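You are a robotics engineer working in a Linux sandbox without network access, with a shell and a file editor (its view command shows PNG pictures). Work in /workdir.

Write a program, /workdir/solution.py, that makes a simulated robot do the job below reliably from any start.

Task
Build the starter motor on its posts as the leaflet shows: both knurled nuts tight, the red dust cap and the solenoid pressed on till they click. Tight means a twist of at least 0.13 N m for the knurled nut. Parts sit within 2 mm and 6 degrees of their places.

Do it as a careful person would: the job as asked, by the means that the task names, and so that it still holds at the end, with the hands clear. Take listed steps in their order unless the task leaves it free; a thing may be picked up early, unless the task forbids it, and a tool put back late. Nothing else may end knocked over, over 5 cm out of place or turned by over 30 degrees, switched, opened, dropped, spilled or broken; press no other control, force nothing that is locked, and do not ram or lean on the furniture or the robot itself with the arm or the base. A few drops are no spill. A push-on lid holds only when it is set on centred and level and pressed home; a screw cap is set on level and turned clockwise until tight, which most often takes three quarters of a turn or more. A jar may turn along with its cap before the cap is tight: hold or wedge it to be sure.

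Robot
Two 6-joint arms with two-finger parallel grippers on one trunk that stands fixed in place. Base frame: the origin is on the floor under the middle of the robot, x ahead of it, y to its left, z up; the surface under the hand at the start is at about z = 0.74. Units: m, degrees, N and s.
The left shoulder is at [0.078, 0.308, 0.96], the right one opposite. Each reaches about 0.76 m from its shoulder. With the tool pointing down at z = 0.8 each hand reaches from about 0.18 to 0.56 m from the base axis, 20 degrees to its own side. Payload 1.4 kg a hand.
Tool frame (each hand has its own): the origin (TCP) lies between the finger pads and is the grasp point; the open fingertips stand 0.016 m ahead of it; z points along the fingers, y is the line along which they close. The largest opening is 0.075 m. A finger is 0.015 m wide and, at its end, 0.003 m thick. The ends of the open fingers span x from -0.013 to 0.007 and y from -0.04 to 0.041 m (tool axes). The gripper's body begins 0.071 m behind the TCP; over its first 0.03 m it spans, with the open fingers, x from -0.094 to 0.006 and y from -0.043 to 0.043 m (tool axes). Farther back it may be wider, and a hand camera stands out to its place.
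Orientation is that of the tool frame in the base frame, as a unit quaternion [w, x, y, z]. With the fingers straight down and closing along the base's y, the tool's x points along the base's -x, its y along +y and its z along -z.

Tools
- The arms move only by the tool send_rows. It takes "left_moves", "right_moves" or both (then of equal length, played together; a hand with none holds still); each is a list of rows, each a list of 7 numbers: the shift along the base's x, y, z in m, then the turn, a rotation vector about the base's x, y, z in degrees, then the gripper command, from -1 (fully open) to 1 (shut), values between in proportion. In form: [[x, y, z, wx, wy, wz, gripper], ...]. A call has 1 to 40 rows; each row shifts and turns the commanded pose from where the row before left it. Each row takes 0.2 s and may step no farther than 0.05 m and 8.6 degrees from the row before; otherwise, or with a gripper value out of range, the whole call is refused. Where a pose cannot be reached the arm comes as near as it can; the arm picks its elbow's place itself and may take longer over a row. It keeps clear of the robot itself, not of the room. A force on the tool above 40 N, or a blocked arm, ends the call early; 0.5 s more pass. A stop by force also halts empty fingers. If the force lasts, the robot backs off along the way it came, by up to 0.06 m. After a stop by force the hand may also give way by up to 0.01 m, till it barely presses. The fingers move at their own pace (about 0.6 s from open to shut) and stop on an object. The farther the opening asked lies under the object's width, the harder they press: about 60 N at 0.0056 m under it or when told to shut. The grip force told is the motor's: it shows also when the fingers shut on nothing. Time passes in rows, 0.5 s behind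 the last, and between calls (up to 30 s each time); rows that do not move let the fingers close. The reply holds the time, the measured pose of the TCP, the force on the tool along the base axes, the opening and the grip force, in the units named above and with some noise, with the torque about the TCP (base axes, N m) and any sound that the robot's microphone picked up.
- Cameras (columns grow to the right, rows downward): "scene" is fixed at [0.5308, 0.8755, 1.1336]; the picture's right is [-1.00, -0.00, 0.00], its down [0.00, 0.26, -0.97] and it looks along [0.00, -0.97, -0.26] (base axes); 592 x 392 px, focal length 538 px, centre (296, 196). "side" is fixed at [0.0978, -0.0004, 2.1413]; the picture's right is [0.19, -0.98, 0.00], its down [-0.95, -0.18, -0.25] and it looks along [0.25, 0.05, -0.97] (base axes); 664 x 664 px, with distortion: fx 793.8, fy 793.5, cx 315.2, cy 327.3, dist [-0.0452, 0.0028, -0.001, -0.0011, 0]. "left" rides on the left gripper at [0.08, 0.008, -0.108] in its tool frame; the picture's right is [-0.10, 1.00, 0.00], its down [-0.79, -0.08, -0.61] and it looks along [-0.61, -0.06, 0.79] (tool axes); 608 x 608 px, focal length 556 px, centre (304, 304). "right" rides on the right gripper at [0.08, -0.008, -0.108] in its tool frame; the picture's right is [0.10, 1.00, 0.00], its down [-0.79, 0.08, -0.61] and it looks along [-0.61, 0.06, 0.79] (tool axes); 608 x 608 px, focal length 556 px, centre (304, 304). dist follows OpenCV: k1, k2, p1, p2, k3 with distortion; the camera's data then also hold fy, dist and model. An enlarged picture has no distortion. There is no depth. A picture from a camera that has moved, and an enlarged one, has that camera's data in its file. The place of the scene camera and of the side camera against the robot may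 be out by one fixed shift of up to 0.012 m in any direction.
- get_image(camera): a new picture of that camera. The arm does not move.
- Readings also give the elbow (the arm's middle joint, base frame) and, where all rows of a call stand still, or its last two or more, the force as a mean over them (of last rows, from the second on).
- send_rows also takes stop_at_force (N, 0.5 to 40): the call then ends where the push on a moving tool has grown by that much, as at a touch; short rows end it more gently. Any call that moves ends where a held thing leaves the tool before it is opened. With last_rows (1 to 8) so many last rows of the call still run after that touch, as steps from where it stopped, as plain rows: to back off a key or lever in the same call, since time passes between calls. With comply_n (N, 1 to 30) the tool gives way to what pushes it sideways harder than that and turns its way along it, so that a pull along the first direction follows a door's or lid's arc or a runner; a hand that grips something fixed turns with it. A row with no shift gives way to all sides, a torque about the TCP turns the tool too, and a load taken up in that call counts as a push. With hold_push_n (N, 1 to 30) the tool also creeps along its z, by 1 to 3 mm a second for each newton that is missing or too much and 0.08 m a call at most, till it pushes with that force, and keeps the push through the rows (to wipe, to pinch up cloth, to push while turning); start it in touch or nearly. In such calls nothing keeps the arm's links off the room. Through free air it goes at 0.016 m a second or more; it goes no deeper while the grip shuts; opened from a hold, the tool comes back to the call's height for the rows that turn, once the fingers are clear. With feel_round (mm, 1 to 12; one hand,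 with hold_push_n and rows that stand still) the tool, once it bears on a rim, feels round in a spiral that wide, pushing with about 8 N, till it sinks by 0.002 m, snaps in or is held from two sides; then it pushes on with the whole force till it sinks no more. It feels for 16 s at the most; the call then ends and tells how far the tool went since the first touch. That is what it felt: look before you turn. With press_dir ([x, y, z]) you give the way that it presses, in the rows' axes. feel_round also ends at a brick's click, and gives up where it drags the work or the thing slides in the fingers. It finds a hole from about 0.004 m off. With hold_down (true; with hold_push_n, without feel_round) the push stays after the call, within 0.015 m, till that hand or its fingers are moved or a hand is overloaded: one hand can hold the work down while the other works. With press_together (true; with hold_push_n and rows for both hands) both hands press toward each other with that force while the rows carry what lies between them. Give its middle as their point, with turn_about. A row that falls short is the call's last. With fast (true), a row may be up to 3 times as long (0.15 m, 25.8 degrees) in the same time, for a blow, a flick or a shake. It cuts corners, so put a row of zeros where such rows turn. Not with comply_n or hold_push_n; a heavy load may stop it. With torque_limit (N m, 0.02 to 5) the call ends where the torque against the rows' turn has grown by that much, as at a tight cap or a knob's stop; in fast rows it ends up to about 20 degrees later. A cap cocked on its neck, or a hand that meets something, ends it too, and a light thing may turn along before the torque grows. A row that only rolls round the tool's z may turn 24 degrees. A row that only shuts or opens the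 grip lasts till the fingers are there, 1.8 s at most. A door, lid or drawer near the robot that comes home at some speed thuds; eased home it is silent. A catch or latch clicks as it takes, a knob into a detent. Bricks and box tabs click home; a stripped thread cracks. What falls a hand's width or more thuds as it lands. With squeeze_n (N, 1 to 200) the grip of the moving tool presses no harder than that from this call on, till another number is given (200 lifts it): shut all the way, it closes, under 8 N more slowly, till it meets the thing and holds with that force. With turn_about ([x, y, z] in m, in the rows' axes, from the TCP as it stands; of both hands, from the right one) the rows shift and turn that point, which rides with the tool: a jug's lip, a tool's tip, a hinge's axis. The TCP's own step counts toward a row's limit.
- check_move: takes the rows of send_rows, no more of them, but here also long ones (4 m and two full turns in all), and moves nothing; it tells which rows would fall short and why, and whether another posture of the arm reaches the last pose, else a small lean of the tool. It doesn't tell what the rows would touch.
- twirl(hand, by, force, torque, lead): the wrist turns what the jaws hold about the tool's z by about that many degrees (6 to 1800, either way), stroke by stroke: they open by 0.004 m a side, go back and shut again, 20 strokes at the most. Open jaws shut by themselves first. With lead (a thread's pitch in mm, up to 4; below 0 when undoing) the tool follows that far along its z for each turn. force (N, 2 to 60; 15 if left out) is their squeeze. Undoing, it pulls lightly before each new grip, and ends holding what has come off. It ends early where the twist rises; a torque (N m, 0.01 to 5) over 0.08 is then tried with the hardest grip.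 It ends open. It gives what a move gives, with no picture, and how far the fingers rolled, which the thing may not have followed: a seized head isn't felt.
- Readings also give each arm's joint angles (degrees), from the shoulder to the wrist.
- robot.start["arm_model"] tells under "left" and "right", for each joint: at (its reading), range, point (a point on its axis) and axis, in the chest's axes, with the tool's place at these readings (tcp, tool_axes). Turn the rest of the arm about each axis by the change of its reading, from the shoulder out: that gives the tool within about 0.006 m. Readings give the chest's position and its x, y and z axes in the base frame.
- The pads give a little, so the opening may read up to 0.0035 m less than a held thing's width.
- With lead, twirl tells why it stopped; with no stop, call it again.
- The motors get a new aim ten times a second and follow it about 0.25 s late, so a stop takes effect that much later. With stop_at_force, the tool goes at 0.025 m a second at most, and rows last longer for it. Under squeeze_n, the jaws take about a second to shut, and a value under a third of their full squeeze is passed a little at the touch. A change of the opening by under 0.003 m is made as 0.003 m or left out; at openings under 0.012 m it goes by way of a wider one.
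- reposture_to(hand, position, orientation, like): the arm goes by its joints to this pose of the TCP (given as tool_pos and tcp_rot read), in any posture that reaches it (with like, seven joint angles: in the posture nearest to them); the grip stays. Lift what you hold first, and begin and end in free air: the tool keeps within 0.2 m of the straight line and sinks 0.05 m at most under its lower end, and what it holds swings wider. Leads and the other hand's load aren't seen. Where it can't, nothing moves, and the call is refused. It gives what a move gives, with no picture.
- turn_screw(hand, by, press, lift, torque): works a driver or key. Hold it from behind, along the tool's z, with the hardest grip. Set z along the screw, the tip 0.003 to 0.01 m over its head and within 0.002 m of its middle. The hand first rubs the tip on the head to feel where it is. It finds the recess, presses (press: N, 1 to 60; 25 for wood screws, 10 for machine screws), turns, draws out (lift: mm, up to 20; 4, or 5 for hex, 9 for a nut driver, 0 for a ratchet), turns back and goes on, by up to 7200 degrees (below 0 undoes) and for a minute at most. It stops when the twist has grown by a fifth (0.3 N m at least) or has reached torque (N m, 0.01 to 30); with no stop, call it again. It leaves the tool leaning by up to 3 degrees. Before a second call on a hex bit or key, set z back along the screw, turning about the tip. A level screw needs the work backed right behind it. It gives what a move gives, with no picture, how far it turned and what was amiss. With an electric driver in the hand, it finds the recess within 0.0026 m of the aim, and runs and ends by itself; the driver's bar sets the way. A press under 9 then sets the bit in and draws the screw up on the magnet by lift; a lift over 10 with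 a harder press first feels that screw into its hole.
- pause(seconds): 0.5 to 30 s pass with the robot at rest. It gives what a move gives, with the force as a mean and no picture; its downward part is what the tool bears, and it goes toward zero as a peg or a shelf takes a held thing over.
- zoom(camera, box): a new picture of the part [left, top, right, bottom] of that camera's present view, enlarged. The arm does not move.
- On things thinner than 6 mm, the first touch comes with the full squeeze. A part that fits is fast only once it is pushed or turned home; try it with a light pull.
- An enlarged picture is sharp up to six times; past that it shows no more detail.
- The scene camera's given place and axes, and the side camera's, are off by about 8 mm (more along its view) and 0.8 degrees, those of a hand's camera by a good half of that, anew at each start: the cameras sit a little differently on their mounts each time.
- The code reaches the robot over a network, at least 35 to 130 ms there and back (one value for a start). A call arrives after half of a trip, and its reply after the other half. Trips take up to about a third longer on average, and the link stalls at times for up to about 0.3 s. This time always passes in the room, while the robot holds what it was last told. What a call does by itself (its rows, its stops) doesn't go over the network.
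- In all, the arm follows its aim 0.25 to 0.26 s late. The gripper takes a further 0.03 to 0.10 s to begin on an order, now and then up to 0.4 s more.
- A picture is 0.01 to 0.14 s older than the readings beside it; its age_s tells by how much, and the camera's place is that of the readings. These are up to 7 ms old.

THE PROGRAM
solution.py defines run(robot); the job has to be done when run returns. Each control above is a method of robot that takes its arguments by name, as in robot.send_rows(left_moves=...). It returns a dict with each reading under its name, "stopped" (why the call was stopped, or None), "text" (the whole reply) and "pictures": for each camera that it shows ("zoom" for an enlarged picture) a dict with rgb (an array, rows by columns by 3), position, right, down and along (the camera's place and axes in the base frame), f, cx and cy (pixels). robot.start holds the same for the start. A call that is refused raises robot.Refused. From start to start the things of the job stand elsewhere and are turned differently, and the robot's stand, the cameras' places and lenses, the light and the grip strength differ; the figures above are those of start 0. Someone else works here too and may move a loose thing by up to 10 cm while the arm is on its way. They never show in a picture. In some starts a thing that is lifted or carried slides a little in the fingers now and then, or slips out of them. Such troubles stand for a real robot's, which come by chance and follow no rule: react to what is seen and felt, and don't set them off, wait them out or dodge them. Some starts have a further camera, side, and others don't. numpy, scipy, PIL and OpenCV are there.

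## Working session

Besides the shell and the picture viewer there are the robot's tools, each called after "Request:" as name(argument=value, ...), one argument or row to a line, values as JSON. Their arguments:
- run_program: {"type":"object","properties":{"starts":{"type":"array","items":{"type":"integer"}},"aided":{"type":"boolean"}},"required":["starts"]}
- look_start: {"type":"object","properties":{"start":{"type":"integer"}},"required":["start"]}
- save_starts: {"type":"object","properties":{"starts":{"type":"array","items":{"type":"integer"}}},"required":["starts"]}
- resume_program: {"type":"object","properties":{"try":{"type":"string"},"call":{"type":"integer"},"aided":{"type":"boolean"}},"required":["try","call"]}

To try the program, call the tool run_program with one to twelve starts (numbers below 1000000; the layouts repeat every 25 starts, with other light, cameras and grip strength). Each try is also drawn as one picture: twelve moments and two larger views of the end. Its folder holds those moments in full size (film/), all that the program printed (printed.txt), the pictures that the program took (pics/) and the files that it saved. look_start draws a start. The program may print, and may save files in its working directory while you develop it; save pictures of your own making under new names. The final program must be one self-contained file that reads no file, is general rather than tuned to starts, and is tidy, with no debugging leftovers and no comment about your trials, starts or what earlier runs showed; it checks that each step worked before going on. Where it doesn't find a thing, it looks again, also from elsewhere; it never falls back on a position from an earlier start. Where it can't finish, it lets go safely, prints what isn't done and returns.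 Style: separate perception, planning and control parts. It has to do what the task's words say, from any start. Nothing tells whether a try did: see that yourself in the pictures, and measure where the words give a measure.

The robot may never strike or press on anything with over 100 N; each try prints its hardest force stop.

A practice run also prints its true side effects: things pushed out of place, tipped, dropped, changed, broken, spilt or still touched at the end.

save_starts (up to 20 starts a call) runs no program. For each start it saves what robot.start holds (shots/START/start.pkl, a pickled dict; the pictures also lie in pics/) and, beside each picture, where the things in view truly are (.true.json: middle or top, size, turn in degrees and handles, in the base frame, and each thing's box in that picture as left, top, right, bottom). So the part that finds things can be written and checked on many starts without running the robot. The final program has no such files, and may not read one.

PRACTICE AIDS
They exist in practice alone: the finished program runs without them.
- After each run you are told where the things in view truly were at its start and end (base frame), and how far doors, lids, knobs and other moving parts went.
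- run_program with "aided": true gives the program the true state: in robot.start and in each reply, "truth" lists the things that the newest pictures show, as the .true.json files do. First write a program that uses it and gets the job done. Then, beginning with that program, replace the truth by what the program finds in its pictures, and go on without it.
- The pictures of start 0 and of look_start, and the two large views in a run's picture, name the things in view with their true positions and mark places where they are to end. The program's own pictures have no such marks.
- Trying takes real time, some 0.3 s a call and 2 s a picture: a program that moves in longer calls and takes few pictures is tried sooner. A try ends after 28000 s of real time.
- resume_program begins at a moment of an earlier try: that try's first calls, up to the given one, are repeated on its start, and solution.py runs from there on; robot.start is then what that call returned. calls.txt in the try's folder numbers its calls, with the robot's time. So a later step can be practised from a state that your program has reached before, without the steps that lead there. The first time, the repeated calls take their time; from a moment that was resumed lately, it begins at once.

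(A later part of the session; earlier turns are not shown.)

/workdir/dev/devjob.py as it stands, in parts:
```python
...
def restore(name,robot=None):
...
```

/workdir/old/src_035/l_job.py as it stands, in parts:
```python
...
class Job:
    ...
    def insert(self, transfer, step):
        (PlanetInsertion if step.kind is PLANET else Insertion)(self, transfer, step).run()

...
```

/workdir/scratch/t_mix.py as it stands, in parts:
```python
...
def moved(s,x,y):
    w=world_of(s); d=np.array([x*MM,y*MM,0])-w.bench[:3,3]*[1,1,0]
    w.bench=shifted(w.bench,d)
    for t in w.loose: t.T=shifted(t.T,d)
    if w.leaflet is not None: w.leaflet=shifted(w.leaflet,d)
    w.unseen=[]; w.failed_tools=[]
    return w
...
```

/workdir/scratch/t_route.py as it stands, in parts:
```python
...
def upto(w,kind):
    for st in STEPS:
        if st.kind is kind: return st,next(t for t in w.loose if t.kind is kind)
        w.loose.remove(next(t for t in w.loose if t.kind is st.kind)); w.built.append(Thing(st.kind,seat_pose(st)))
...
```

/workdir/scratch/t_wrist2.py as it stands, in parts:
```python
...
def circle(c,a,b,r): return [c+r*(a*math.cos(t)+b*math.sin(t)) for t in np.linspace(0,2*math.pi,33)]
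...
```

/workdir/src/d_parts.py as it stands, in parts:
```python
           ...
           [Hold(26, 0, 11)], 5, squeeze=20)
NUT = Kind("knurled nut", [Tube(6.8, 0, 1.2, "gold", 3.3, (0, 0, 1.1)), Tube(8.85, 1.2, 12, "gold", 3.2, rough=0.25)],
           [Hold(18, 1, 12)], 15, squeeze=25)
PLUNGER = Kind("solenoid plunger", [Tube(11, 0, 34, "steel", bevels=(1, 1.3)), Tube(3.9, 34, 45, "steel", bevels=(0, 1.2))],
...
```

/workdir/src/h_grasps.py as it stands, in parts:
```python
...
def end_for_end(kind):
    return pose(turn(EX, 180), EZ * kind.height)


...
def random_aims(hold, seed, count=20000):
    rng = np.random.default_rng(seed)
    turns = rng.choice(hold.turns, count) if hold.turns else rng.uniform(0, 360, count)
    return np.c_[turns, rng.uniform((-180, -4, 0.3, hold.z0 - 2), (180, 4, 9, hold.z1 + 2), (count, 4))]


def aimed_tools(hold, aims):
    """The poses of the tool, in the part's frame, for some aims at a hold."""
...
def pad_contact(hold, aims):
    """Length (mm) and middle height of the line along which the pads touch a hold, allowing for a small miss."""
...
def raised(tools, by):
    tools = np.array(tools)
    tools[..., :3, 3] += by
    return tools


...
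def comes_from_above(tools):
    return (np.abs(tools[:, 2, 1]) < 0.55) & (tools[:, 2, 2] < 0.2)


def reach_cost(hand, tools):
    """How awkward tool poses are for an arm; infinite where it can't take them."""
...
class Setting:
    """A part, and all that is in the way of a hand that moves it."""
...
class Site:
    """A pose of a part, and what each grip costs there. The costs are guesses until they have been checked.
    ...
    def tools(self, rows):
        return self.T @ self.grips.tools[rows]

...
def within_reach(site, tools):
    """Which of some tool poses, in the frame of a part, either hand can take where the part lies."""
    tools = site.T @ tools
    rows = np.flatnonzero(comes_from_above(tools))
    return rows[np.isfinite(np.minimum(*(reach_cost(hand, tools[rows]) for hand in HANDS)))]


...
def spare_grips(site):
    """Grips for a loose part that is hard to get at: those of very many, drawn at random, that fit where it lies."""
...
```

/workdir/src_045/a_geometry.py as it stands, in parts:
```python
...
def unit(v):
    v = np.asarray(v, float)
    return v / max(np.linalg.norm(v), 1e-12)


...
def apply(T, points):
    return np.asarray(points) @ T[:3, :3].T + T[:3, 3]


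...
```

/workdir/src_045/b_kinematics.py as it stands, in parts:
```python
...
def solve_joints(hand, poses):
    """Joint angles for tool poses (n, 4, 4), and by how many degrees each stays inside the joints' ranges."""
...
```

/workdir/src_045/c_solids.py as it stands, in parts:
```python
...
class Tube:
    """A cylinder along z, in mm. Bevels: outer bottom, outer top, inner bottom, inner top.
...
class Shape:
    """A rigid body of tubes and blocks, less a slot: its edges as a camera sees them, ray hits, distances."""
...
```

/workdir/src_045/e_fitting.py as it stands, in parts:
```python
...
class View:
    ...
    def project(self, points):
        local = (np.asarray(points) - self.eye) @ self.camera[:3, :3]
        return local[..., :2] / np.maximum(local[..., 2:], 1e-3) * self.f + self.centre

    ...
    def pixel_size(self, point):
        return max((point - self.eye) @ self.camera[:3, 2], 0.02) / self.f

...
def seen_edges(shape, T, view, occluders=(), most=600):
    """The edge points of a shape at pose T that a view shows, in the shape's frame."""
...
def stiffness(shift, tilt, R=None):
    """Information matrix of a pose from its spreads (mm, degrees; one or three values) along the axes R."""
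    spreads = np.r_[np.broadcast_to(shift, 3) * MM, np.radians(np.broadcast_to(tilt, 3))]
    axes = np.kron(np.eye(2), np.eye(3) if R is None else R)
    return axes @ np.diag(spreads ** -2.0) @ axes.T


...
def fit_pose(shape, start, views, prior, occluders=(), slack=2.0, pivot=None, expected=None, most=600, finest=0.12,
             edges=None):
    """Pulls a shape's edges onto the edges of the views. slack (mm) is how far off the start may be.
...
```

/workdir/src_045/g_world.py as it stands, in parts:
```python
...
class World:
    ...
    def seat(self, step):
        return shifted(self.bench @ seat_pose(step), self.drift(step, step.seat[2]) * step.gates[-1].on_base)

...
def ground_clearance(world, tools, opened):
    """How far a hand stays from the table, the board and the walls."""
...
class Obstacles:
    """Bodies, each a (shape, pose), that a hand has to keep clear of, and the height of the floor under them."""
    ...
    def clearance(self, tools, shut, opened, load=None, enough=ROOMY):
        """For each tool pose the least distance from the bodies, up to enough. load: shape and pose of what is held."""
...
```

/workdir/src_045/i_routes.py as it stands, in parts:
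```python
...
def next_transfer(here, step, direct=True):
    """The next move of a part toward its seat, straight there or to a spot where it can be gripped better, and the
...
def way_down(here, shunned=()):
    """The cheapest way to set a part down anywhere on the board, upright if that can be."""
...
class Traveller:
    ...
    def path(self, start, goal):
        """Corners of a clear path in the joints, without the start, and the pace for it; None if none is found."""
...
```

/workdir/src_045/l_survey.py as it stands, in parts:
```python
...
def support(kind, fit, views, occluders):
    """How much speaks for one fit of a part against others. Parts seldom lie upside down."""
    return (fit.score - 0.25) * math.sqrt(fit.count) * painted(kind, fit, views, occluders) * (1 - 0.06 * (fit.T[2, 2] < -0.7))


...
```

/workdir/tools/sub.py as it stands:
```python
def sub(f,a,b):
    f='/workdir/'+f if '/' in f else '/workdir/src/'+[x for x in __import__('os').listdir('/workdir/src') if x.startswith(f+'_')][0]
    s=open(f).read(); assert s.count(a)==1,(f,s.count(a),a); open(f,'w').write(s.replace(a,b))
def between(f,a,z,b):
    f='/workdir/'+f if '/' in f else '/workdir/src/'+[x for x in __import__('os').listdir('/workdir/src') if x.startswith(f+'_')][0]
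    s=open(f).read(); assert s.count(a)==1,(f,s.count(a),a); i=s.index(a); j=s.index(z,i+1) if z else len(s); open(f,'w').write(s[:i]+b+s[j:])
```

```bash
cd /workdir && sed -n 215,300p src/l_survey.py; cat > scratch/t_nutv.py <<'E'
from t_route import *
ims=[]
for f in ['045_start64/n/366','045_start64/n/372','045_start64/n/378','045_start64/n/384','045_start64/n/375','045_start72/n/396']:
    sv=restore('/workdir/runs/'+f+'.pkl').saved; v=sv['views'][0]; sh,T=sv['shapes'][0]; T=T[0]
    c=v.project(apply(T,NUT.shape.middle)); h=int(13*MM/v.pixel_size(T[:3,3])); print(f,v.rgb.shape,c,h,T[:3,2].round(2))
    M=np.array([[200/h,0,200-c[0]*200/h],[0,200/h,200-c[1]*200/h]])
    ims.append(cv2.warpAffine(v.rgb,M,(400,400),flags=cv2.INTER_CUBIC))
cv2.imwrite('o.jpg',np.vstack([np.hstack(ims[:3]),np.hstack(ims[3:])])[...,::-1])
E
cd scratch; python3 t_nutv.py
```

```text
        others.sort(key=lambda T: -support(kind, fit_pose(kind.shape, T, views, prior, occluders, 0.3, most=250), views, occluders))
    fits = [fit_pose(kind.shape, T, views, prior, occluders, 1.5) for T in [given, *others[:3]]]
    return max(fits, key=lambda fit: support(kind, fit, views, occluders) * (1.03 if fit is fits[0] else 1))


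def painted(kind, fit, views, occluders):
    shares = [paint_share(kind, T, [view], occluders) for view, T in zip(views, fit.seen_at)]
    return np.average(shares, weights=fit.counts + 1e-6)


def support(kind, fit, views, occluders):
    """How much speaks for one fit of a part against others. Parts seldom lie upside down."""
    return (fit.score - 0.25) * math.sqrt(fit.count) * painted(kind, fit, views, occluders) * (1 - 0.06 * (fit.T[2, 2] < -0.7))


def credit_for(kind, fit, views, occluders):
    """How well both the edges and the colours of some views bear out a part at a fitted pose."""
    return fit.score * min(painted(kind, fit, views, occluders) / 0.7, 1) * min(fit.count / 60, 1)


def grounded(world, kind, T):
    """A fitted pose made level and set on the ground, where it is nearly so."""
    middle, axis = apply(T, kind.shape.middle), T[:3, 2]
    tilt = min((0, kind.lying_tilt, 180), key=lambda tilt: abs(tilt - angle_between(axis, EZ)))
    if abs(tilt - angle_between(axis, EZ)) < 3 + 0.04 / kind.shape.radius:
        T = turned_about(T, aligning(axis, turn(EZ, yaw_of(axis)) @ turn(EY, tilt)[:, 2]), middle)
    drop = middle[2] - np.maximum(*rest_heights(world, kind.shape, T[:3, :3], middle[None, :2]))[0]
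    return shifted(T, -EZ * drop * (abs(drop) < 4 * MM))


def pierces_leaflet(world, shape, T):
    foot, _, _, head = LEAFLET.solids[0].top
    x, y, z = (apply(inv(world.leaflet) @ T, shape.skin) - foot * [1, 0, 1]).T
    return ((x - z * head[0] / head[2] > 5 * MM) & (np.abs(y) < abs(foot[1]) - 5 * MM)).any()


def candidates(world, kind, count, views, masks, area, breadth):
    """The likeliest things of a kind that some views show in an area, each with its credit as its score."""
    evidence = Evidence(kind, views, masks, area, world.board_top - BOARD_THICKNESS)
    shape, occluders, prior, places, things = kind.shape, world.bodies(), stiffness((4, 4, 1), (6, 6, 15)), [], []
    for ways in likely_places(world, kind, evidence, 4 * (count + breadth)):
        poses = [way_poses(shape, R, middles)[merits.argmax()] for R, middles, merits in ways[:4]]
        near = best_views(shape, poses[0], views, masks)
        if near and any(least_paint_share(kind, T, near, occluders) > 0.15 for T in poses):
            places.append((*likeliest_ways(shape, ways, near, occluders), near))
        if len(places) == count + breadth:
            break
    for merit, starts, near in sorted(places, key=lambda place: -place[0])[:count + breadth // 2]:
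        if sum(thing.score > 0.62 for thing in things) < count + (kind in TIERS[-1]):
            fit = max((fit_pose(shape, T, near, prior, occluders, 2.5, most=200) for T in starts),
                      key=lambda fit: support(kind, fit, near, occluders))
            if credit_for(kind, fit, near, occluders) > 0.7 * LEAST_CREDIT and not pierces_leaflet(world, shape, fit.T):
                fit = refined(kind, fit.T, near, occluders, prior)
                things.append(Thing(kind, grounded(world, kind, fit.T), credit_for(kind, fit, near, occluders)))
            note("candidate", kind=kind.name, merit=round(merit, 2), credit=round(credit_for(kind, fit, near, occluders), 2), at=apply(fit.T, kind.shape.middle) / MM, fit=fit)
    return things


def is_certain(thing, sure, views, world):
    """Whether a part that has been found needs no closer look."""
    if thing.kind is FRAME:
        occluders = world.bodies(without=thing)
        if not label_turn(fit_pose(FRAME.shape, thing.T, views, stiffness(1, 1), occluders, 1.0), views, occluders)[2]:
            return False
    return thing.score > sure + 0.15 * (thing.T[2, 2] < -0.5 and not thing.kind.flips)


def overlap(a, b):
    """The larger share of either of two bodies that lies within the other's hull."""
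    return max((p[0].hull_distance(apply(inv(p[1]) @ q[1], q[0].bulk(count=50))) < 0).mean() for p, q in ((a, b), (b, a)))


def find_things(world, wanted, views, area, breadth=5):
    """Adds to the world those of some kinds of things that the views show in an area. Returns the kinds not found."""
    wanted = list(wanted)
    for tier in TIERS:
        known = [body for body in world.bodies() if body[0] is not LEAFLET]
        masks = [open_map(view, known) for view in views] if set(tier) & set(wanted) else None
        found = [thing for kind in tier if kind in wanted
                 for thing in candidates(world, kind, wanted.count(kind), views, masks, area, breadth)]
        for thing in sorted(found, key=lambda thing: -thing.score):
            least = CLEAR_CREDIT if world.is_doubted(thing) else LEAST_CREDIT
            if thing.kind in wanted and thing.score > least and all(overlap(thing.body, rival.body) < 0.25 for rival in world.loose):
                wanted.remove(thing.kind)
                world.loose.append(thing)
    return wantedTraceback (most recent call last):
  File "/workdir/scratch/t_nutv.py", line 4, in <module>
    sv=restore('/workdir/runs/'+f+'.pkl').saved; v=sv['views'][0]; sh,T=sv['shapes'][0]; T=T[0]
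                                                                   ^^^^
ValueError: not enough values to unpack (expected 2, got 1)
```

View /workdir/scratch/o.jpg

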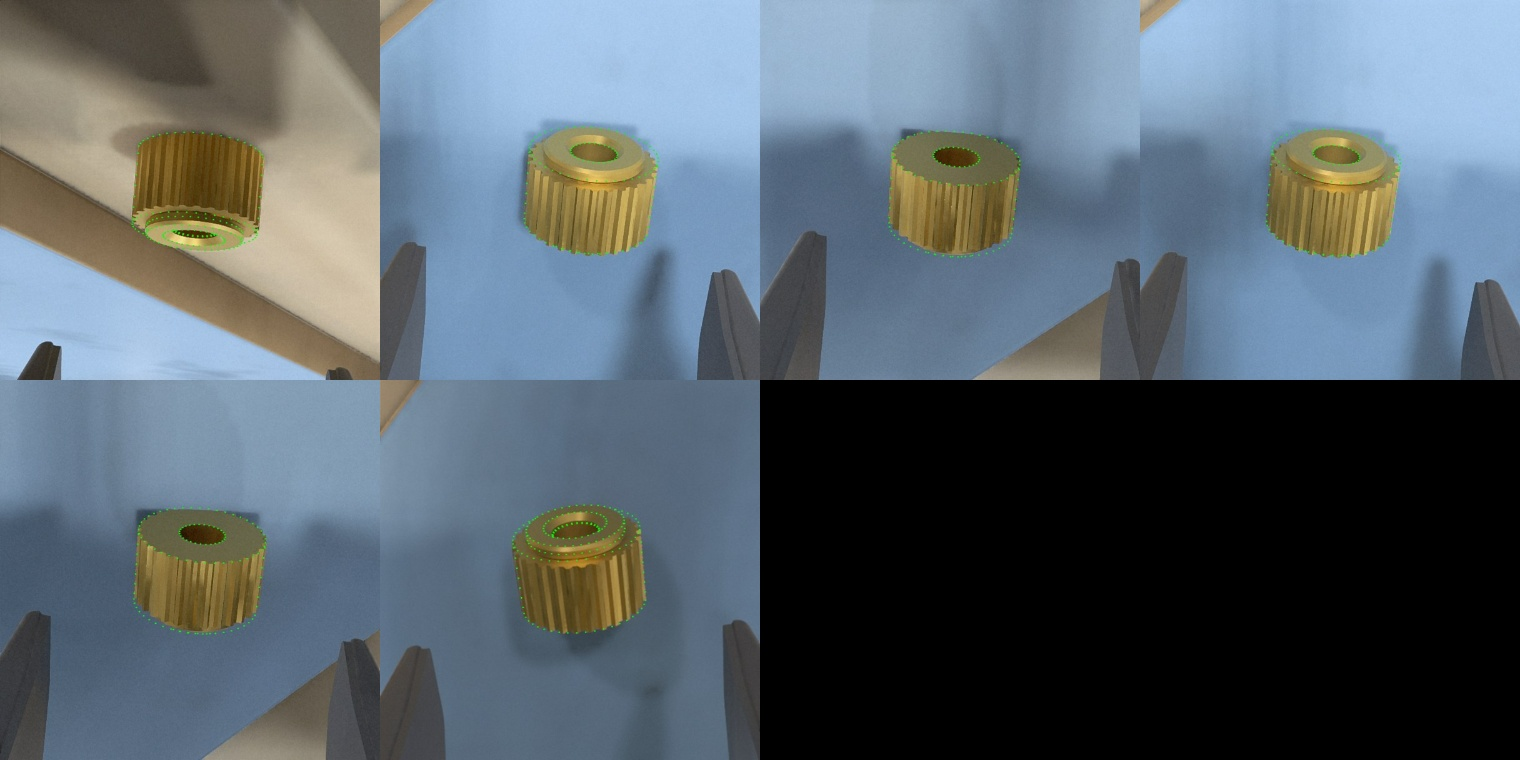

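```bash
cd /workdir && sed -n 95,274p src/e_fitting.py | grep -n "^def \|^class " ; sed -n '/^def fit_pose/,/^def /p' src/e_fitting.py; cd scratch; python3 - <<'E'
from t_route import *
sv=restore('/workdir/runs/045_start64/n/372.pkl').saved; print(sv['shapes'], type(sv['views']))
E
cat mix_a.out | cut -c1-260
```

```text
3:def carried(offset):
10:def nudged(T, motion, point):
14:def motion_between(A, B, point):
20:class Fit:
34:def view_doubt(view, shape, point):
43:def match_edges(view, T, edges, spread):
53:def fit_pose(shape, start, views, prior, occluders=(), slack=2.0, pivot=None, expected=None, most=600, finest=0.12,
99:def orientation_maps(view, level):
112:def slide_search(shape, T, view, reach, occluders=(), grain=0.7, most=150, edges=None):
133:def pose_merits(shape, poses, view, edges, grain):
147:def likeliest_poses(shape, poses, views, occluders, grain, count=3):
162:def poses_near(T, point, shifts, turns):
170:def slid(T, view, shift, point, level=False):
178:def swung(T, view, shift, point):
def fit_pose(shape, start, views, prior, occluders=(), slack=2.0, pivot=None, expected=None, most=600, finest=0.12,
             edges=None):
    """Pulls a shape's edges onto the edges of the views. slack (mm) is how far off the start may be.

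    prior is the information matrix about the pose expected (the start if left out), for shifts of the pivot
    (in the shape's frame) and turns about it. Each view may see the shape a little off, as its doubt allows."""
    pivot = shape.middle if pivot is None else pivot
    expected = start if expected is None else expected
    T, information, offsets = start, prior, np.zeros((len(views), 6))
    scores, counts = np.zeros(len(views)), np.zeros(len(views))
    finest = max(finest * MM, min(view.pixel_size(apply(T, shape.middle)) for view in views))
    stages = max(int(math.log(finest / (slack * MM)) / math.log(0.62) + 0.6), 0)
    spreads = [slack * MM * 0.62 ** k for k in range(stages)] + [finest] * 2
    M = carried(T[:3, :3] @ (pivot - shape.middle))
    doubts = [M @ view_doubt(view, shape, apply(T, shape.middle)) @ M.T for view in views]
    given, edges = edges, [edges] * len(views)
    for stage, spread in enumerate(spreads):
        seen_at = [nudged(T, offset, apply(T, pivot)) for offset in offsets]
        if given is None and (stage % 3 == 0 or stage == len(spreads) - 1):
            edges = [seen_edges(shape, at, view, occluders, most) for view, at in zip(views, seen_at)]
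        matches = {k: match_edges(view, seen_at[k], edges[k], spread)
                   for k, view in enumerate(views) if len(edges[k][0]) > 3}
        for _ in range(2):
            centre = apply(T, pivot)
            information, pull = prior.copy(), -prior @ motion_between(expected, T, apply(expected, pivot))
            terms, scores[:], counts[:] = {}, 0, 0
            for k, (targets, distinct, width, weight) in matches.items():
                world, pixels, normals, rates = project_edges(views[k], nudged(T, offsets[k], centre), *edges[k][:2])
                residual = ((targets - pixels) * normals).sum(1)
                J = np.c_[rates, np.cross(world - centre, rates)]
                w = distinct * weight / (1 + (residual / width) ** 2) ** 1.5 / (2 * width) ** 2
                H = (J.T * w) @ J
                K = np.linalg.inv(np.eye(6) + H @ doubts[k])
                terms[k] = K @ H, K @ (J.T @ (w * residual) + H @ offsets[k])
                information, pull = information + terms[k][0], pull + terms[k][1]
                borne = np.minimum(distinct * 1.5, 1) / (1 + (residual / width / 1.5) ** 4)
                scores[k], counts[k] = borne @ weight / weight.sum(), len(weight)
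            step = np.linalg.solve(information, pull)
            T = nudged(T, step, centre)
            for k, (H, b) in terms.items():
                offsets[k] = doubts[k] @ (b - H @ step)
    centre = apply(T, pivot)
    return Fit(T, scores, counts, information, centre, [nudged(T, offset, centre) for offset in offsets])


@functools.lru_cache(16)
def orientation_maps(view, level):
[[array([[-0.63,  0.3 , -0.71,  0.34],
       [-0.62,  0.36,  0.7 , -0.08],
       [ 0.47,  0.88, -0.04,  0.76],
       [ 0.  ,  0.  ,  0.  ,  1.  ]])]] <class 'list'>
0,485,5 34s 
1,485,152 42s 
2,485,-50 30s 
3,485,55 28s 
4,485,-50 44s frame(600,195 t0):[end bracket r1.7]l1.3>r0.7 19s
5,485,105 104s fork(621,123 t0):tight l4.8*>l2.6 65s | plane(621,250 t7):[field frame l1.0]l8.2*>l3.9 15s | sprin(671,85 t83):tight NONE 4s
6,485,105 82s fork(655,141 t0):tight l4.4*>l2.6 56s
7,485,105 34s solen(685,-95 t90):tight NONE 6s
9,485,5 37s plane(643,-59 t0):tight NONE 10s
10,485,-50 32s 
11,485,105 30s 
8,485,105 120s fork(637,112 t0):tight l4.8*>l2.6 86s
13,485,105 26s 
12,485,-50 31s 
15,485,152 33s 
14,485,105 108s fork(595,79 t0):tight l5.1*>l2.7 77s
16,485,-50 86s fork(675,-5 t15):tight NONE 52s
17,485,105 34s 
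18,485,55 68s fork(687,35 t23):tight NONE 47s | nut(735,-47 t0):tight NONE 1s
19,485,5 83s fork(626,-15 t0):tight NONE 51s
21,485,-50 33s 
20,485,152 84s fork(678,63 t27):tight NONE 48s
23,485,-50 35s gear(691,53 t0):[brush plate l2.1]l3.3 2s
Traceback (most recent call last):
  File "/workdir/scratch/t_mix.py", line 44, in <module>
    a,_,only=a.partition(':'); s,x,y=map(int,a.split(',')); w=moved(s,x,y); t00=time.time()
                                                              ~~~~~^^^^^^^
  File "/workdir/scratch/t_mix.py", line 14, in moved
    w=world_of(s); d=np.array([x*MM,y*MM,0])-w.bench[:3,3]*[1,1,0]
  File "/workdir/scratch/t_mix.py", line 12, in world_of
    return load(s)
  File "/workdir/scratch/t_route.py", line 7, in load
    job=restore(f'survey{s}.pkl'); d=pickle.load(open(f'world{s}.pkl','rb')); w=job.world; w.leaflet=d['leaflet']; w.loose=[Thing(BYNAME[n],T) for n,T in d['things']]; return w
  File "/workdir/dev/devjob.py", line 44, in restore
    d=pickle.load(open(name,'rb')); job=DevJob.__new__(DevJob); job.robot=robot; job.count=d['count']
                  ~~~~^^^^^^^^^^^
FileNotFoundError: [Errno 2] No such file or directory: 'survey24.pkl'
0,325,-50 too near
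22,485,55 62s plane(600,145 t0):tight l2.9>l4.8 23s
```

```bash
cd /workdir/scratch && cat mix_a.out | tail -n +37 | cut -c1-260; cat > t_nutv.py <<'E'
from t_route import *
F=['045_start64/n/366','045_start64/n/372','045_start64/n/378','045_start64/n/384','045_start64/n/375','045_start72/n/396']
flip=[0,1,0,1,0,0]
D=[]
for f,fl in zip(F,flip):
    sv=restore('/workdir/runs/'+f+'.pkl').saved; v=sv['views'][0]; T=sv['shapes'][0][0]
    D.append((v,T@end_for_end(NUT) if fl else T))
def shape(p): return Shape([Tube(p['rc'],0,p['hc'],'gold',p['bore'],(p['ch'],0,p['cs'])),Tube(p['r'],p['hc'],p['H'],'gold',p['bore'],rough=0.25)])
def fits(p,slack=0.6):
    sh=shape(p); return sh,[fit_pose(sh,T,[v],stiffness(3,10),(),slack) for v,T in D]
def draw(p):
    sh,fs=fits(p,1.5); ims=[]
    for (v,_),f in zip(D,fs):
        T=f.seen_at[0]; c=v.project(apply(T,sh.middle)); h=int(13*MM/v.pixel_size(T[:3,3])); k=230/h
        M=np.array([[k,0,230-c[0]*k],[0,k,230-c[1]*k]]); im=cv2.warpAffine(v.rgb,M,(460,460),flags=cv2.INTER_CUBIC)
        for q in v.project(apply(T,seen_edges(sh,T,v,(),600)[0])): cv2.circle(im,tuple((M@[*q,1]).round().astype(int).tolist()),1,(0,255,0),-1)
        ims.append(im)
    cv2.imwrite('o.jpg',np.vstack([np.hstack(ims[:3]),np.hstack(ims[3:])])[...,::-1]); return fs
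if __name__=='__main__':
  p=dict(rc=7,hc=2,bore=3.25,ch=0.5,cs=1,r=8.85,H=12)
  for it in range(2):
    D[:]=[(v,f.T) for (v,_),f in zip(D,fits(p,1.5)[1])]
    for key in p:
        vals=p[key]+np.array([-.4,-.2,-.1,0,.1,.2,.4])/(1+it); sc=[np.mean([f.score for f in fits({**p,key:x})[1]]) for x in vals]
        p[key]=float(vals[np.argmax(sc)]); print(key,round(p[key],2),np.round(sc,3))
  print([round(f.score,2) for f in draw(p)])
E
python3 t_nutv.py
```

```text
FileNotFoundError: [Errno 2] No such file or directory: 'survey24.pkl'
0,325,-50 too near
22,485,55 62s plane(600,145 t0):tight l2.9>l4.8 23s
2,375,-50 31s 
1,375,-50 49s 
3,430,-50 27s 
4,375,152 36s 
6,375,-50 27s 
5,430,-50 54s plane(566,95 t7):[field frame l1.0]l4.4*>l4.6 20s | sprin(616,-69 t83):tight NONE 6s
7,430,-50 35s solen(630,-250 t90):tight NONE 6s
9,325,152 too near
rc 7.1 [0.67 0.69 0.7  0.7  0.72 0.72 0.68]
hc 1.6 [0.74 0.74 0.74 0.72 0.71 0.7  0.69]
bore 3.15 [0.68 0.73 0.75 0.74 0.73 0.71 0.66]
ch 0.4 [0.69 0.73 0.75 0.75 0.74 0.72 0.7 ]
cs 0.9 [0.73 0.76 0.76 0.75 0.73 0.72 0.7 ]
r 8.95 [0.73 0.75 0.75 0.76 0.77 0.76 0.74]
H 12.0 [0.75 0.76 0.77 0.77 0.76 0.75 0.75]
rc 7.0 [0.76 0.78 0.77 0.77 0.76 0.75 0.72]
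hc 1.55 [0.76 0.78 0.78 0.78 0.78 0.78 0.77]
bore 3.2 [0.72 0.75 0.77 0.78 0.78 0.78 0.75]
ch 0.35 [0.75 0.77 0.78 0.78 0.78 0.77 0.75]
cs 0.85 [0.78 0.78 0.78 0.78 0.77 0.76 0.73]
r 8.95 [0.77 0.78 0.78 0.78 0.77 0.77 0.76]
H 12.05 [0.77 0.78 0.78 0.78 0.78 0.78 0.77]
[np.float64(0.84), np.float64(0.85), np.float64(0.72), np.float64(0.6), np.float64(0.85), np.float64(0.64)]
```

View /workdir/scratch/o.jpg

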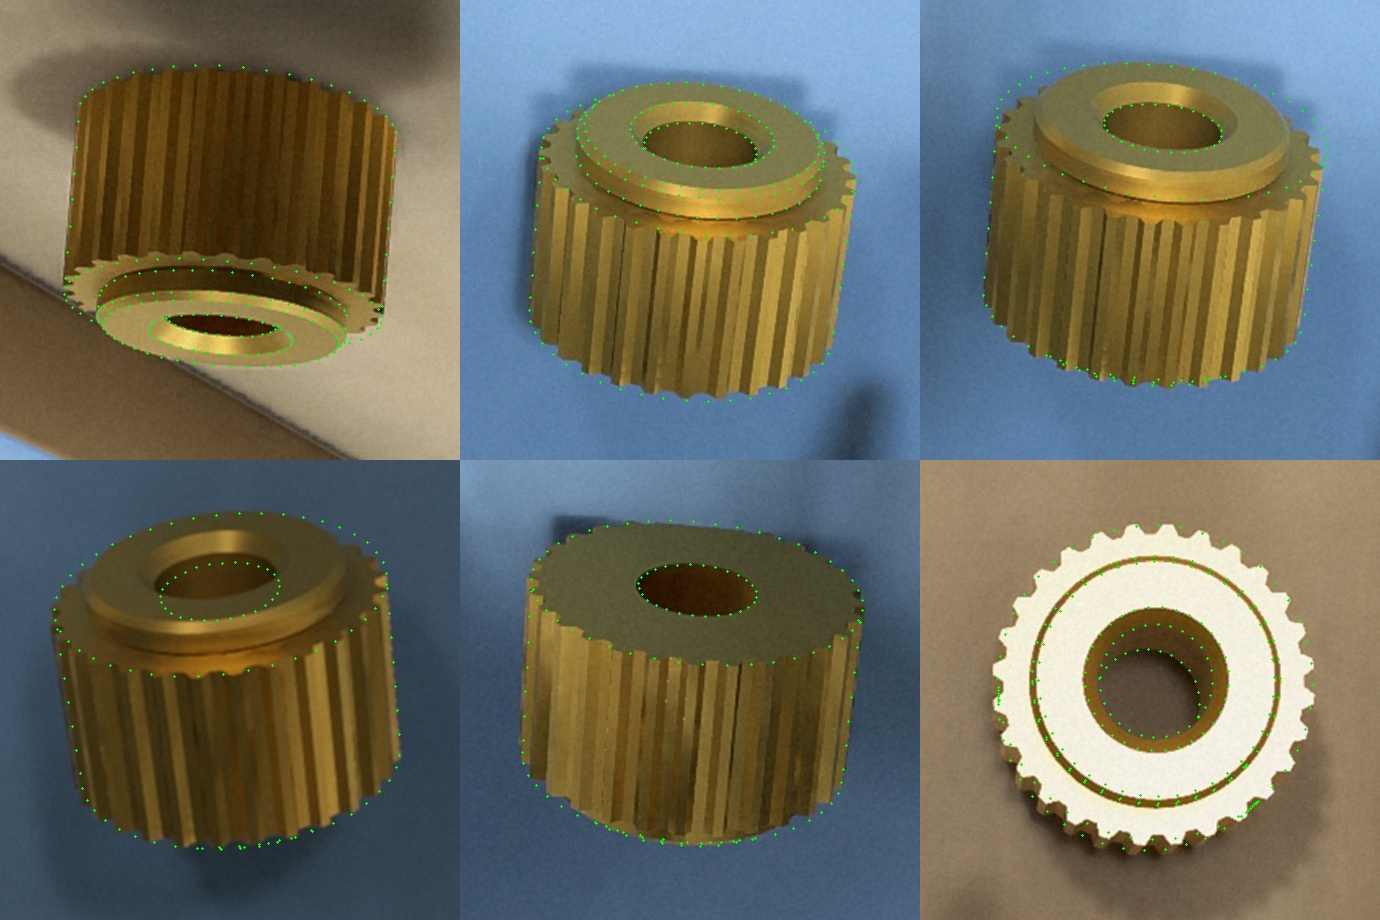

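```bash
cd /workdir/scratch && sed -i 's/flip=\[0,1,0,1,0,0\]/flip=[0,1,1,0,0,1]/' t_nutv.py && python3 t_nutv.py
```

```text
rc 7.1 [0.71 0.73 0.74 0.75 0.77 0.76 0.71]
hc 1.8 [0.78 0.78 0.78 0.77 0.75 0.73 0.73]
bore 3.25 [0.72 0.76 0.78 0.78 0.77 0.74 0.7 ]
ch 0.5 [0.73 0.75 0.77 0.78 0.77 0.74 0.71]
cs 0.8 [0.77 0.81 0.8  0.78 0.75 0.72 0.7 ]
r 8.95 [0.78 0.79 0.8  0.81 0.81 0.79 0.8 ]
H 11.8 [0.81 0.81 0.81 0.81 0.81 0.8  0.76]
rc 7.1 [0.8  0.81 0.81 0.81 0.81 0.8  0.78]
hc 1.8 [0.81 0.81 0.81 0.81 0.81 0.81 0.79]
bore 3.35 [0.77 0.8  0.81 0.81 0.81 0.82 0.78]
ch 0.45 [0.79 0.81 0.82 0.82 0.81 0.8  0.76]
cs 0.8 [0.79 0.81 0.82 0.82 0.81 0.81 0.79]
r 8.95 [0.8  0.81 0.81 0.82 0.81 0.81 0.81]
H 11.9 [0.81 0.81 0.81 0.82 0.82 0.82 0.82]
[np.float64(0.85), np.float64(0.85), np.float64(0.85), np.float64(0.81), np.float64(0.86), np.float64(0.59)]
```

View /workdir/scratch/o.jpg

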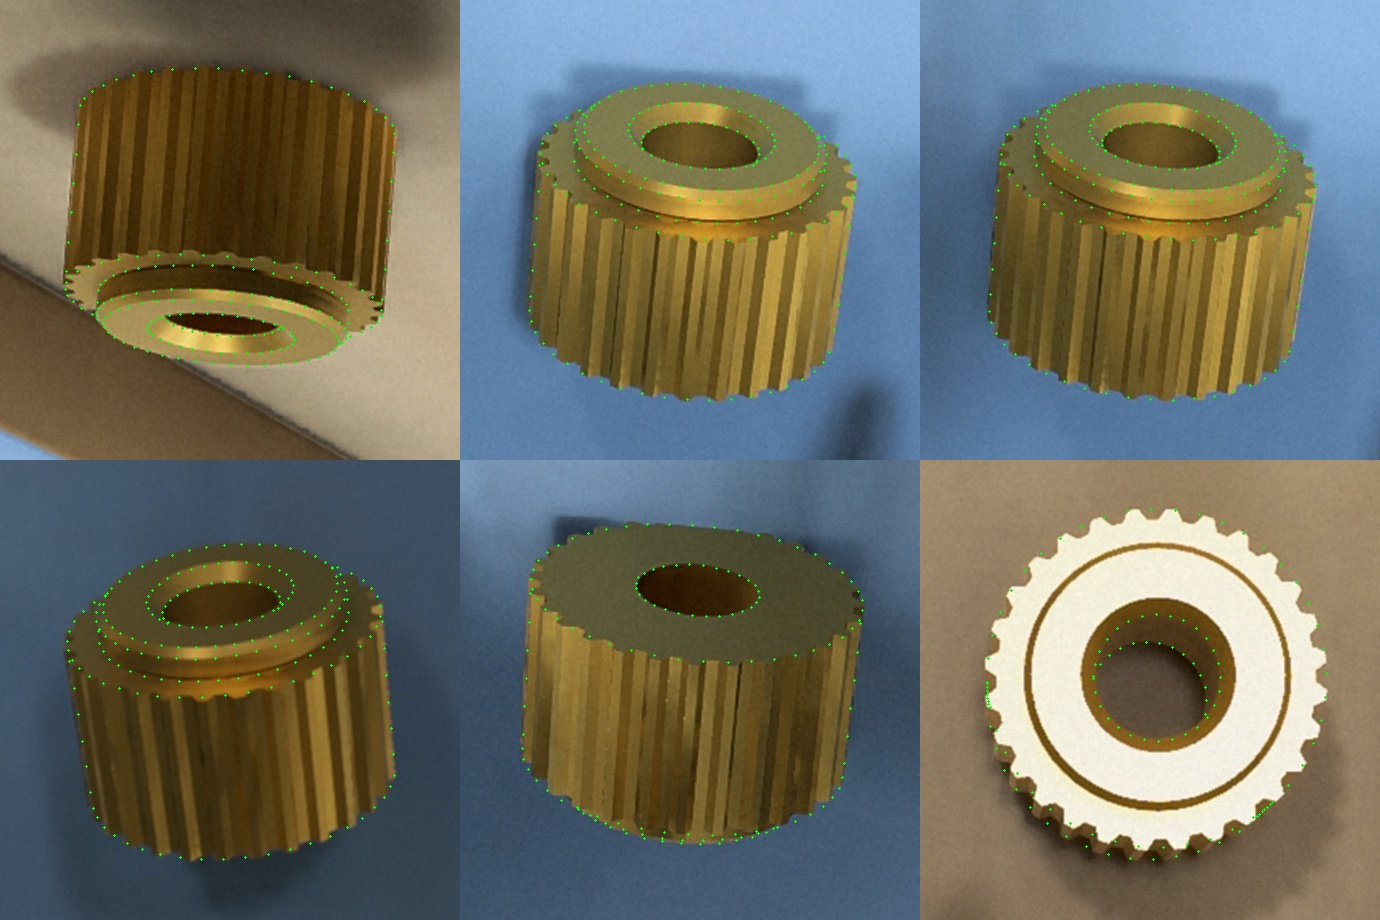

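```bash
cd /workdir && python3 - <<'E'
import sys; sys.path.insert(0,'tools')
from sub import *
sub('d','[Tube(6.8, 0, 1.2, "gold", 3.3, (0, 0, 1.1)), Tube(8.85, 1.2, 12, "gold", 3.2, rough=0.25)],\n           [Hold(18, 1, 12)]','[Tube(7.05, 0, 1.9, "gold", 3.3, (0.45, 0, 0.8)), Tube(8.9, 1.9, 12, "gold", 3.3, rough=0.25)],\n           [Hold(18, 1.9, 12)]')
E
cd scratch; cat > t_nutf.py <<'E'
from t_route import *
import glob
ims=[]
for f in sorted(glob.glob('/workdir/runs/045_start*/n/*_locate.jpg')):
    n=f[:-11]+'.pkl'; k=int(f[-14:-11])
    if k<230 or not os.path.exists(n): continue
    job=restore(n); sv=job.saved; v=sv['views'][0]; T=sv['shapes'][0][0]
    if len(job.world.built) not in (13,14): continue
    fs=[fit_pose(NUT.shape,A,[v],stiffness((2,2,.7),(2,2,10)),(),1.5) for A in (T,T@end_for_end(NUT))]
    sp=[support(NUT,x,[v],[]) for x in fs]
    print(f[14:-11],'zz %.2f'%T[2,2],'los %.2f'%(unit(v.eye-T[:3,3])@T[:3,2]),[round(float(x.score),2) for x in fs],'ratio %.2f'%(sp[1]/sp[0]),flush=True)
E
python3 t_nutf.py; cat mix_a.out | tail -n +47 | cut -c1-260
```

```text
045_start56/n/358 zz 1.00 los 0.36 [0.78, 0.42] ratio 0.35
045_start56/n/371 zz 0.01 los -0.27 [0.78, 0.56] ratio 0.50
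045_start58/n/463 zz 1.00 los 0.37 [0.86, 0.41] ratio 0.29
045_start58/n/476 zz 1.00 los 0.37 [0.86, 0.4] ratio 0.29
045_start61/n/361 zz 1.00 los 0.36 [0.8, 0.44] ratio 0.39
045_start61/n/372 zz 1.00 los 0.73 [0.79, 0.4] ratio 0.39
045_start63/n/376 zz 1.00 los 0.36 [0.88, 0.47] ratio 0.39
045_start63/n/392 zz 1.00 los 0.38 [0.87, 0.4] ratio 0.26
045_start64/n/351 zz 1.00 los 0.36 [0.81, 0.41] ratio 0.31
045_start64/n/366 zz -1.00 los -0.24 [0.84, 0.59] ratio 0.51
045_start64/n/372 zz -0.04 los 0.46 [0.63, 0.76] ratio 1.63
045_start64/n/375 zz -0.01 los 0.47 [0.84, 0.34] ratio 0.18
045_start64/n/378 zz -0.04 los 0.45 [0.58, 0.77] ratio 1.96
045_start64/n/381 zz 0.00 los 0.47 [0.84, 0.3] ratio 0.11
045_start64/n/384 zz 0.03 los -0.39 [0.81, 0.52] ratio 0.40
045_start66/n/318 zz 1.00 los 0.39 [0.88, 0.46] ratio 0.39
045_start66/n/328 zz 1.00 los 0.75 [0.76, 0.36] ratio 0.31
045_start67/n/318 zz 1.00 los 0.83 [0.73, 0.36] ratio 0.33
045_start67/n/329 zz -1.00 los -0.44 [0.81, 0.51] ratio 0.37
045_start67/n/334 zz 0.03 los -0.40 [0.77, 0.53] ratio 0.41
045_start68/n/314 zz 1.00 los 0.37 [0.12, 0.13] ratio 1.12
045_start68/n/323 zz 1.00 los 0.80 [0.76, 0.38] ratio 0.33
045_start68/n/324 zz 1.00 los 0.52 [0.87, 0.4] ratio 0.29
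045_start68/n/334 zz 1.00 los 0.39 [0.83, 0.48] ratio 0.44
045_start69/n/365 zz 1.00 los 0.34 [0.83, 0.44] ratio 0.36
045_start69/n/377 zz 1.00 los 0.37 [0.86, 0.38] ratio 0.22
045_start72/n/384 zz 1.00 los 0.36 [0.85, 0.41] ratio 0.28
045_start72/n/396 zz -1.00 los -0.99 [0.83, 0.65] ratio 0.52
045_start72/n/400 zz -1.00 los -0.27 [0.79, 0.56] ratio 0.52
045_start72/n/405 zz 0.01 los -0.29 [0.83, 0.55] ratio 0.43
045_start73/n/298 zz 1.00 los 0.37 [0.87, 0.47] ratio 0.41
045_start73/n/311 zz 1.00 los 0.74 [0.78, 0.38] ratio 0.35
9,325,152 too near
8,375,152 32s 
11,325,152 too near
12,325,152 too near
13,430,152 26s 
10,430,-50 43s 
```

```bash
cd /workdir && grep -n "load\.width\|\.grip\.\|\.shallow\|Grip(" src/*.py | grep -v "^src/h_grasps" ; cd scratch; cat > t_why.py <<'E'
"""t_why.py S,x,y:kind"""
from t_mix import *
a,_,only=sys.argv[1].partition(':'); w=moved(*map(int,a.split(','))); kind=next(k for k in KINDS if k.name.endswith(only)); st,th=upto(w,kind)
print((th.middle/MM).round(),th.T[:3,2].round(2),'board to',(w.board+BOARD_HALF).round(3))
S=Site(Setting(w,th),th.T,tight=True); print('normal',[np.isfinite(S.costs[h]).sum() for h in HANDS]); there=Site(S.setting,w.seat(st),st); print('seat',[np.isfinite(there.costs[h]).sum() for h in HANDS])
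names=[]
for sh,T in S.others.bodies:
    k=[k.name for k in KINDS if k.shape is sh or k.shape.radius==sh.radius]; names.append((k[0] if k else 'r%.0f'%(sh.radius/MM))+str((apply(T,sh.middle)/MM).round()))
for hold in kind.holds:
    aims=np.vstack([random_aims(hold,k) for k in range(3)]); tools=aimed_tools(hold,aims); rows=within_reach(S,tools); n=[len(rows)]
    if len(rows): rows=rows[pad_contact(hold,aims[rows])[0]>=1.5]; n.append(len(rows))
    if len(rows): T=S.T@tools[rows]; op=hold.width*MM+4*MM; g=ground_clearance(w,T,op); T=T[g>1.4*MM]; n.append(len(T)); n.append(g.max().round(4))
    print(hold.width,np.round(hold.at,1),hold.turns,n)
    if len(n)>2 and len(T):
        for b,n in zip(S.others.bodies,names):
            r=Obstacles([b]).clearance(T[:500],hold.width*MM,op)
            if (r<2*MM).any(): print('    ',n,(r>0.7*MM).sum(),(r.max()/MM).round(1))
        print('    z',T[:,:3,2].min(0).round(2),T[:,:3,2].max(0).round(2),'x',T[:,:3,0].mean(0).round(2))
G=spare_grips(S); print('spare',G and G.groups)
if G:
    A=Site(S.setting,th.T,grips=G,tight=True); print([(np.isfinite(A.costs[h]).sum(),A.costs[h].min()) for h in HANDS]); print('way down',way_down(A) and 1)
E
python3 t_why.py 5,430,-50:spring; python3 t_why.py 7,430,-50:solenoid; python3 t_why.py 9,485,5:"planet gear";  cat mix_a.out | tail -n +52 | cut -c1-260
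```

```text
src/j_arms.py:20:class BadGrip(Stuck):
src/j_arms.py:193:                lost = arm.load if arm.load and arm.width < max(0.35 * arm.load.width, arm.load.width - 9 * MM) else None
src/n_handling.py:19:        if load and self.arm.width < load.width + MM:
src/n_handling.py:22:            raise BadGrip(f"the fingers have no room to open from the {load.kind.name}")
src/n_handling.py:120:        if grips.shallow[take.index]:
src/n_handling.py:122:        tolerances = (1.0, 1.0, 0.4, 3, 3, 4) if grips.shallow[take.index] else (1.3, 1.3, 1.0, 2, 2, 3)
src/o_insertion.py:54:        width = self.load.width
src/o_insertion.py:57:            raise BadGrip(f"the {self.load.kind.name} has shifted in the hand")
src/o_insertion.py:164:        self.last, self.least_opening, self.stalls = self.pin.height - 2, self.load.width, 0
src/o_insertion.py:173:            raise BadGrip("the planet gear lies too deep in the hand")
[617. -70. 746.] [0.99 0.01 0.13] board to [0.6  0.21]
normal [np.int64(0), np.int64(0)]
seat [np.int64(1442), np.int64(2697)]
12.6 [0 0] None [2295, 2207, 33, np.float64(0.0045)]
     r110[430. -74. 836.] 5 14.0
     pinion drive[430. -50. 784.] 28 14.0
     ring gear[430. -50. 816.] 20 14.0
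     planet carrier[430. -50. 788.] 32 14.0
     planet gear[444. -50. 818.] 32 14.0
     field frame[430. -50. 855.] 23 14.0
     end bracket[430. -50. 909.] 31 14.0
     knurled nut[468. -50. 917.] 30 14.0
     r117[559. -31. 772.] 25 14.0
    z [ 0.43 -0.16 -0.88] [ 0.76  0.29 -0.65] x [-0.78  0.04 -0.61]
spare 6
[(np.int64(0), np.float64(inf)), (np.int64(5), np.float64(1.6868266360633402))]
way down 1
[ 630. -250.  762.] [-0.16  0.99  0.  ] board to [0.6  0.21]
normal [np.int64(0), np.int64(0)]
seat [np.int64(716), np.int64(1541)]
42 [0 0] None [1590, 1492, 173, np.float64(0.0086)]
     r117[559. -30. 773.] 164 14.0
    z [ 0.17 -0.76 -0.97] [ 0.53  0.71 -0.58] x [ 0.07  0.07 -0.21]
spare 200
[(np.int64(0), np.float64(inf)), (np.int64(0), np.float64(inf))]
way down None
[ 681. -136.  744.] [-0. -0.  1.] board to [0.66 0.27]
normal [np.int64(0), np.int64(32)]
seat [np.int64(14), np.int64(9)]
16 [0 0] None [2929, 2593, 26, np.float64(0.0034)]
     r117[614.  23. 773.] 23 14.0
    z [ 0.46 -0.26 -0.78] [ 0.75  0.52 -0.64] x [-0.67 -0.08 -0.71]
spare 71
[(np.int64(0), np.float64(inf)), (np.int64(248), np.float64(0.7480975390996123))]
way down 1
10,430,-50 43s 
14,430,-50 47s 
15,375,152 66s plane(244,63 t90):tight NONE 25s
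16,430,152 35s 
```

```bash
cd /workdir/scratch; cat > t_why2.py <<'E'
from t_mix import *
w=moved(7,430,-50); st,th=upto(w,SOLENOID); S=Site(Setting(w,th),th.T,tight=True); G=spare_grips(S); T=th.T@G.tools; print(S.headroom)
print(comes_from_above(T).sum(),[np.isfinite(reach_cost(h,T)).sum() for h in HANDS],[np.isfinite(reach_cost(h,raised(T,EZ*S.headroom))).sum() for h in HANDS],(ground_clearance(w,T,G.width+10*MM)>1.4*MM).sum())
ok=np.isfinite(reach_cost('right',T))&comes_from_above(T); print(solve_joints('right',T[ok])[0][:10].round(),solve_joints('right',T[ok])[1][:10].round(),(ground_clearance(w,T[ok],G.width[ok]+10*MM)/MM).round(1).max())
w=moved(5,430,-50); st,th=upto(w,SPRING); S=Site(Setting(w,th),th.T,tight=True); print(next_transfer(S,st)); G=spare_grips(S); A=Site(S.setting,th.T,grips=G,tight=True); tr=way_down(A); print(tr.target.T, tr.cost); th.T=tr.target.T;  print(next_transfer(Site(Setting(w,th),th.T),st)[1])
E
python3 t_why2.py; cat mix_a.out | tail -n +56 | cut -c1-260
```

```text
0.01
200 [np.int64(0), np.int64(200)] [np.int64(0), np.int64(196)] 0
[[   4.   68.   48.   49.   84.  -94.]
 [   1.   60.   68.   31.   73.  -98.]
 [  -6.   68.   53.   46.   52. -108.]
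 [ -13.   81.   38.   44.   51.   66.]
 [ -10.   75.   45.   43.   64.   71.]
 [ -10.   77.   41.   47.   64.   71.]
 [  -6.   69.   52.   47.   49. -108.]
 [  -4.   66.   55.   44.   56. -105.]
 [   6.   70.   47.   49.   90.  -93.]
 [  -2.   59.   71.   27.   64. -101.]] [23. 20. 10. 12. 19. 14. 10. 13. 21. 17.] 1.4
(None, inf)
[[-0.02 -0.71  0.71  0.33]
 [ 0.02  0.71  0.71  0.05]
 [-1.    0.03  0.    0.76]
 [ 0.    0.    0.    1.  ]] 3.8953173482231875
4.790811683931567
17,430,152 36s 
18,430,-50 43s 
```

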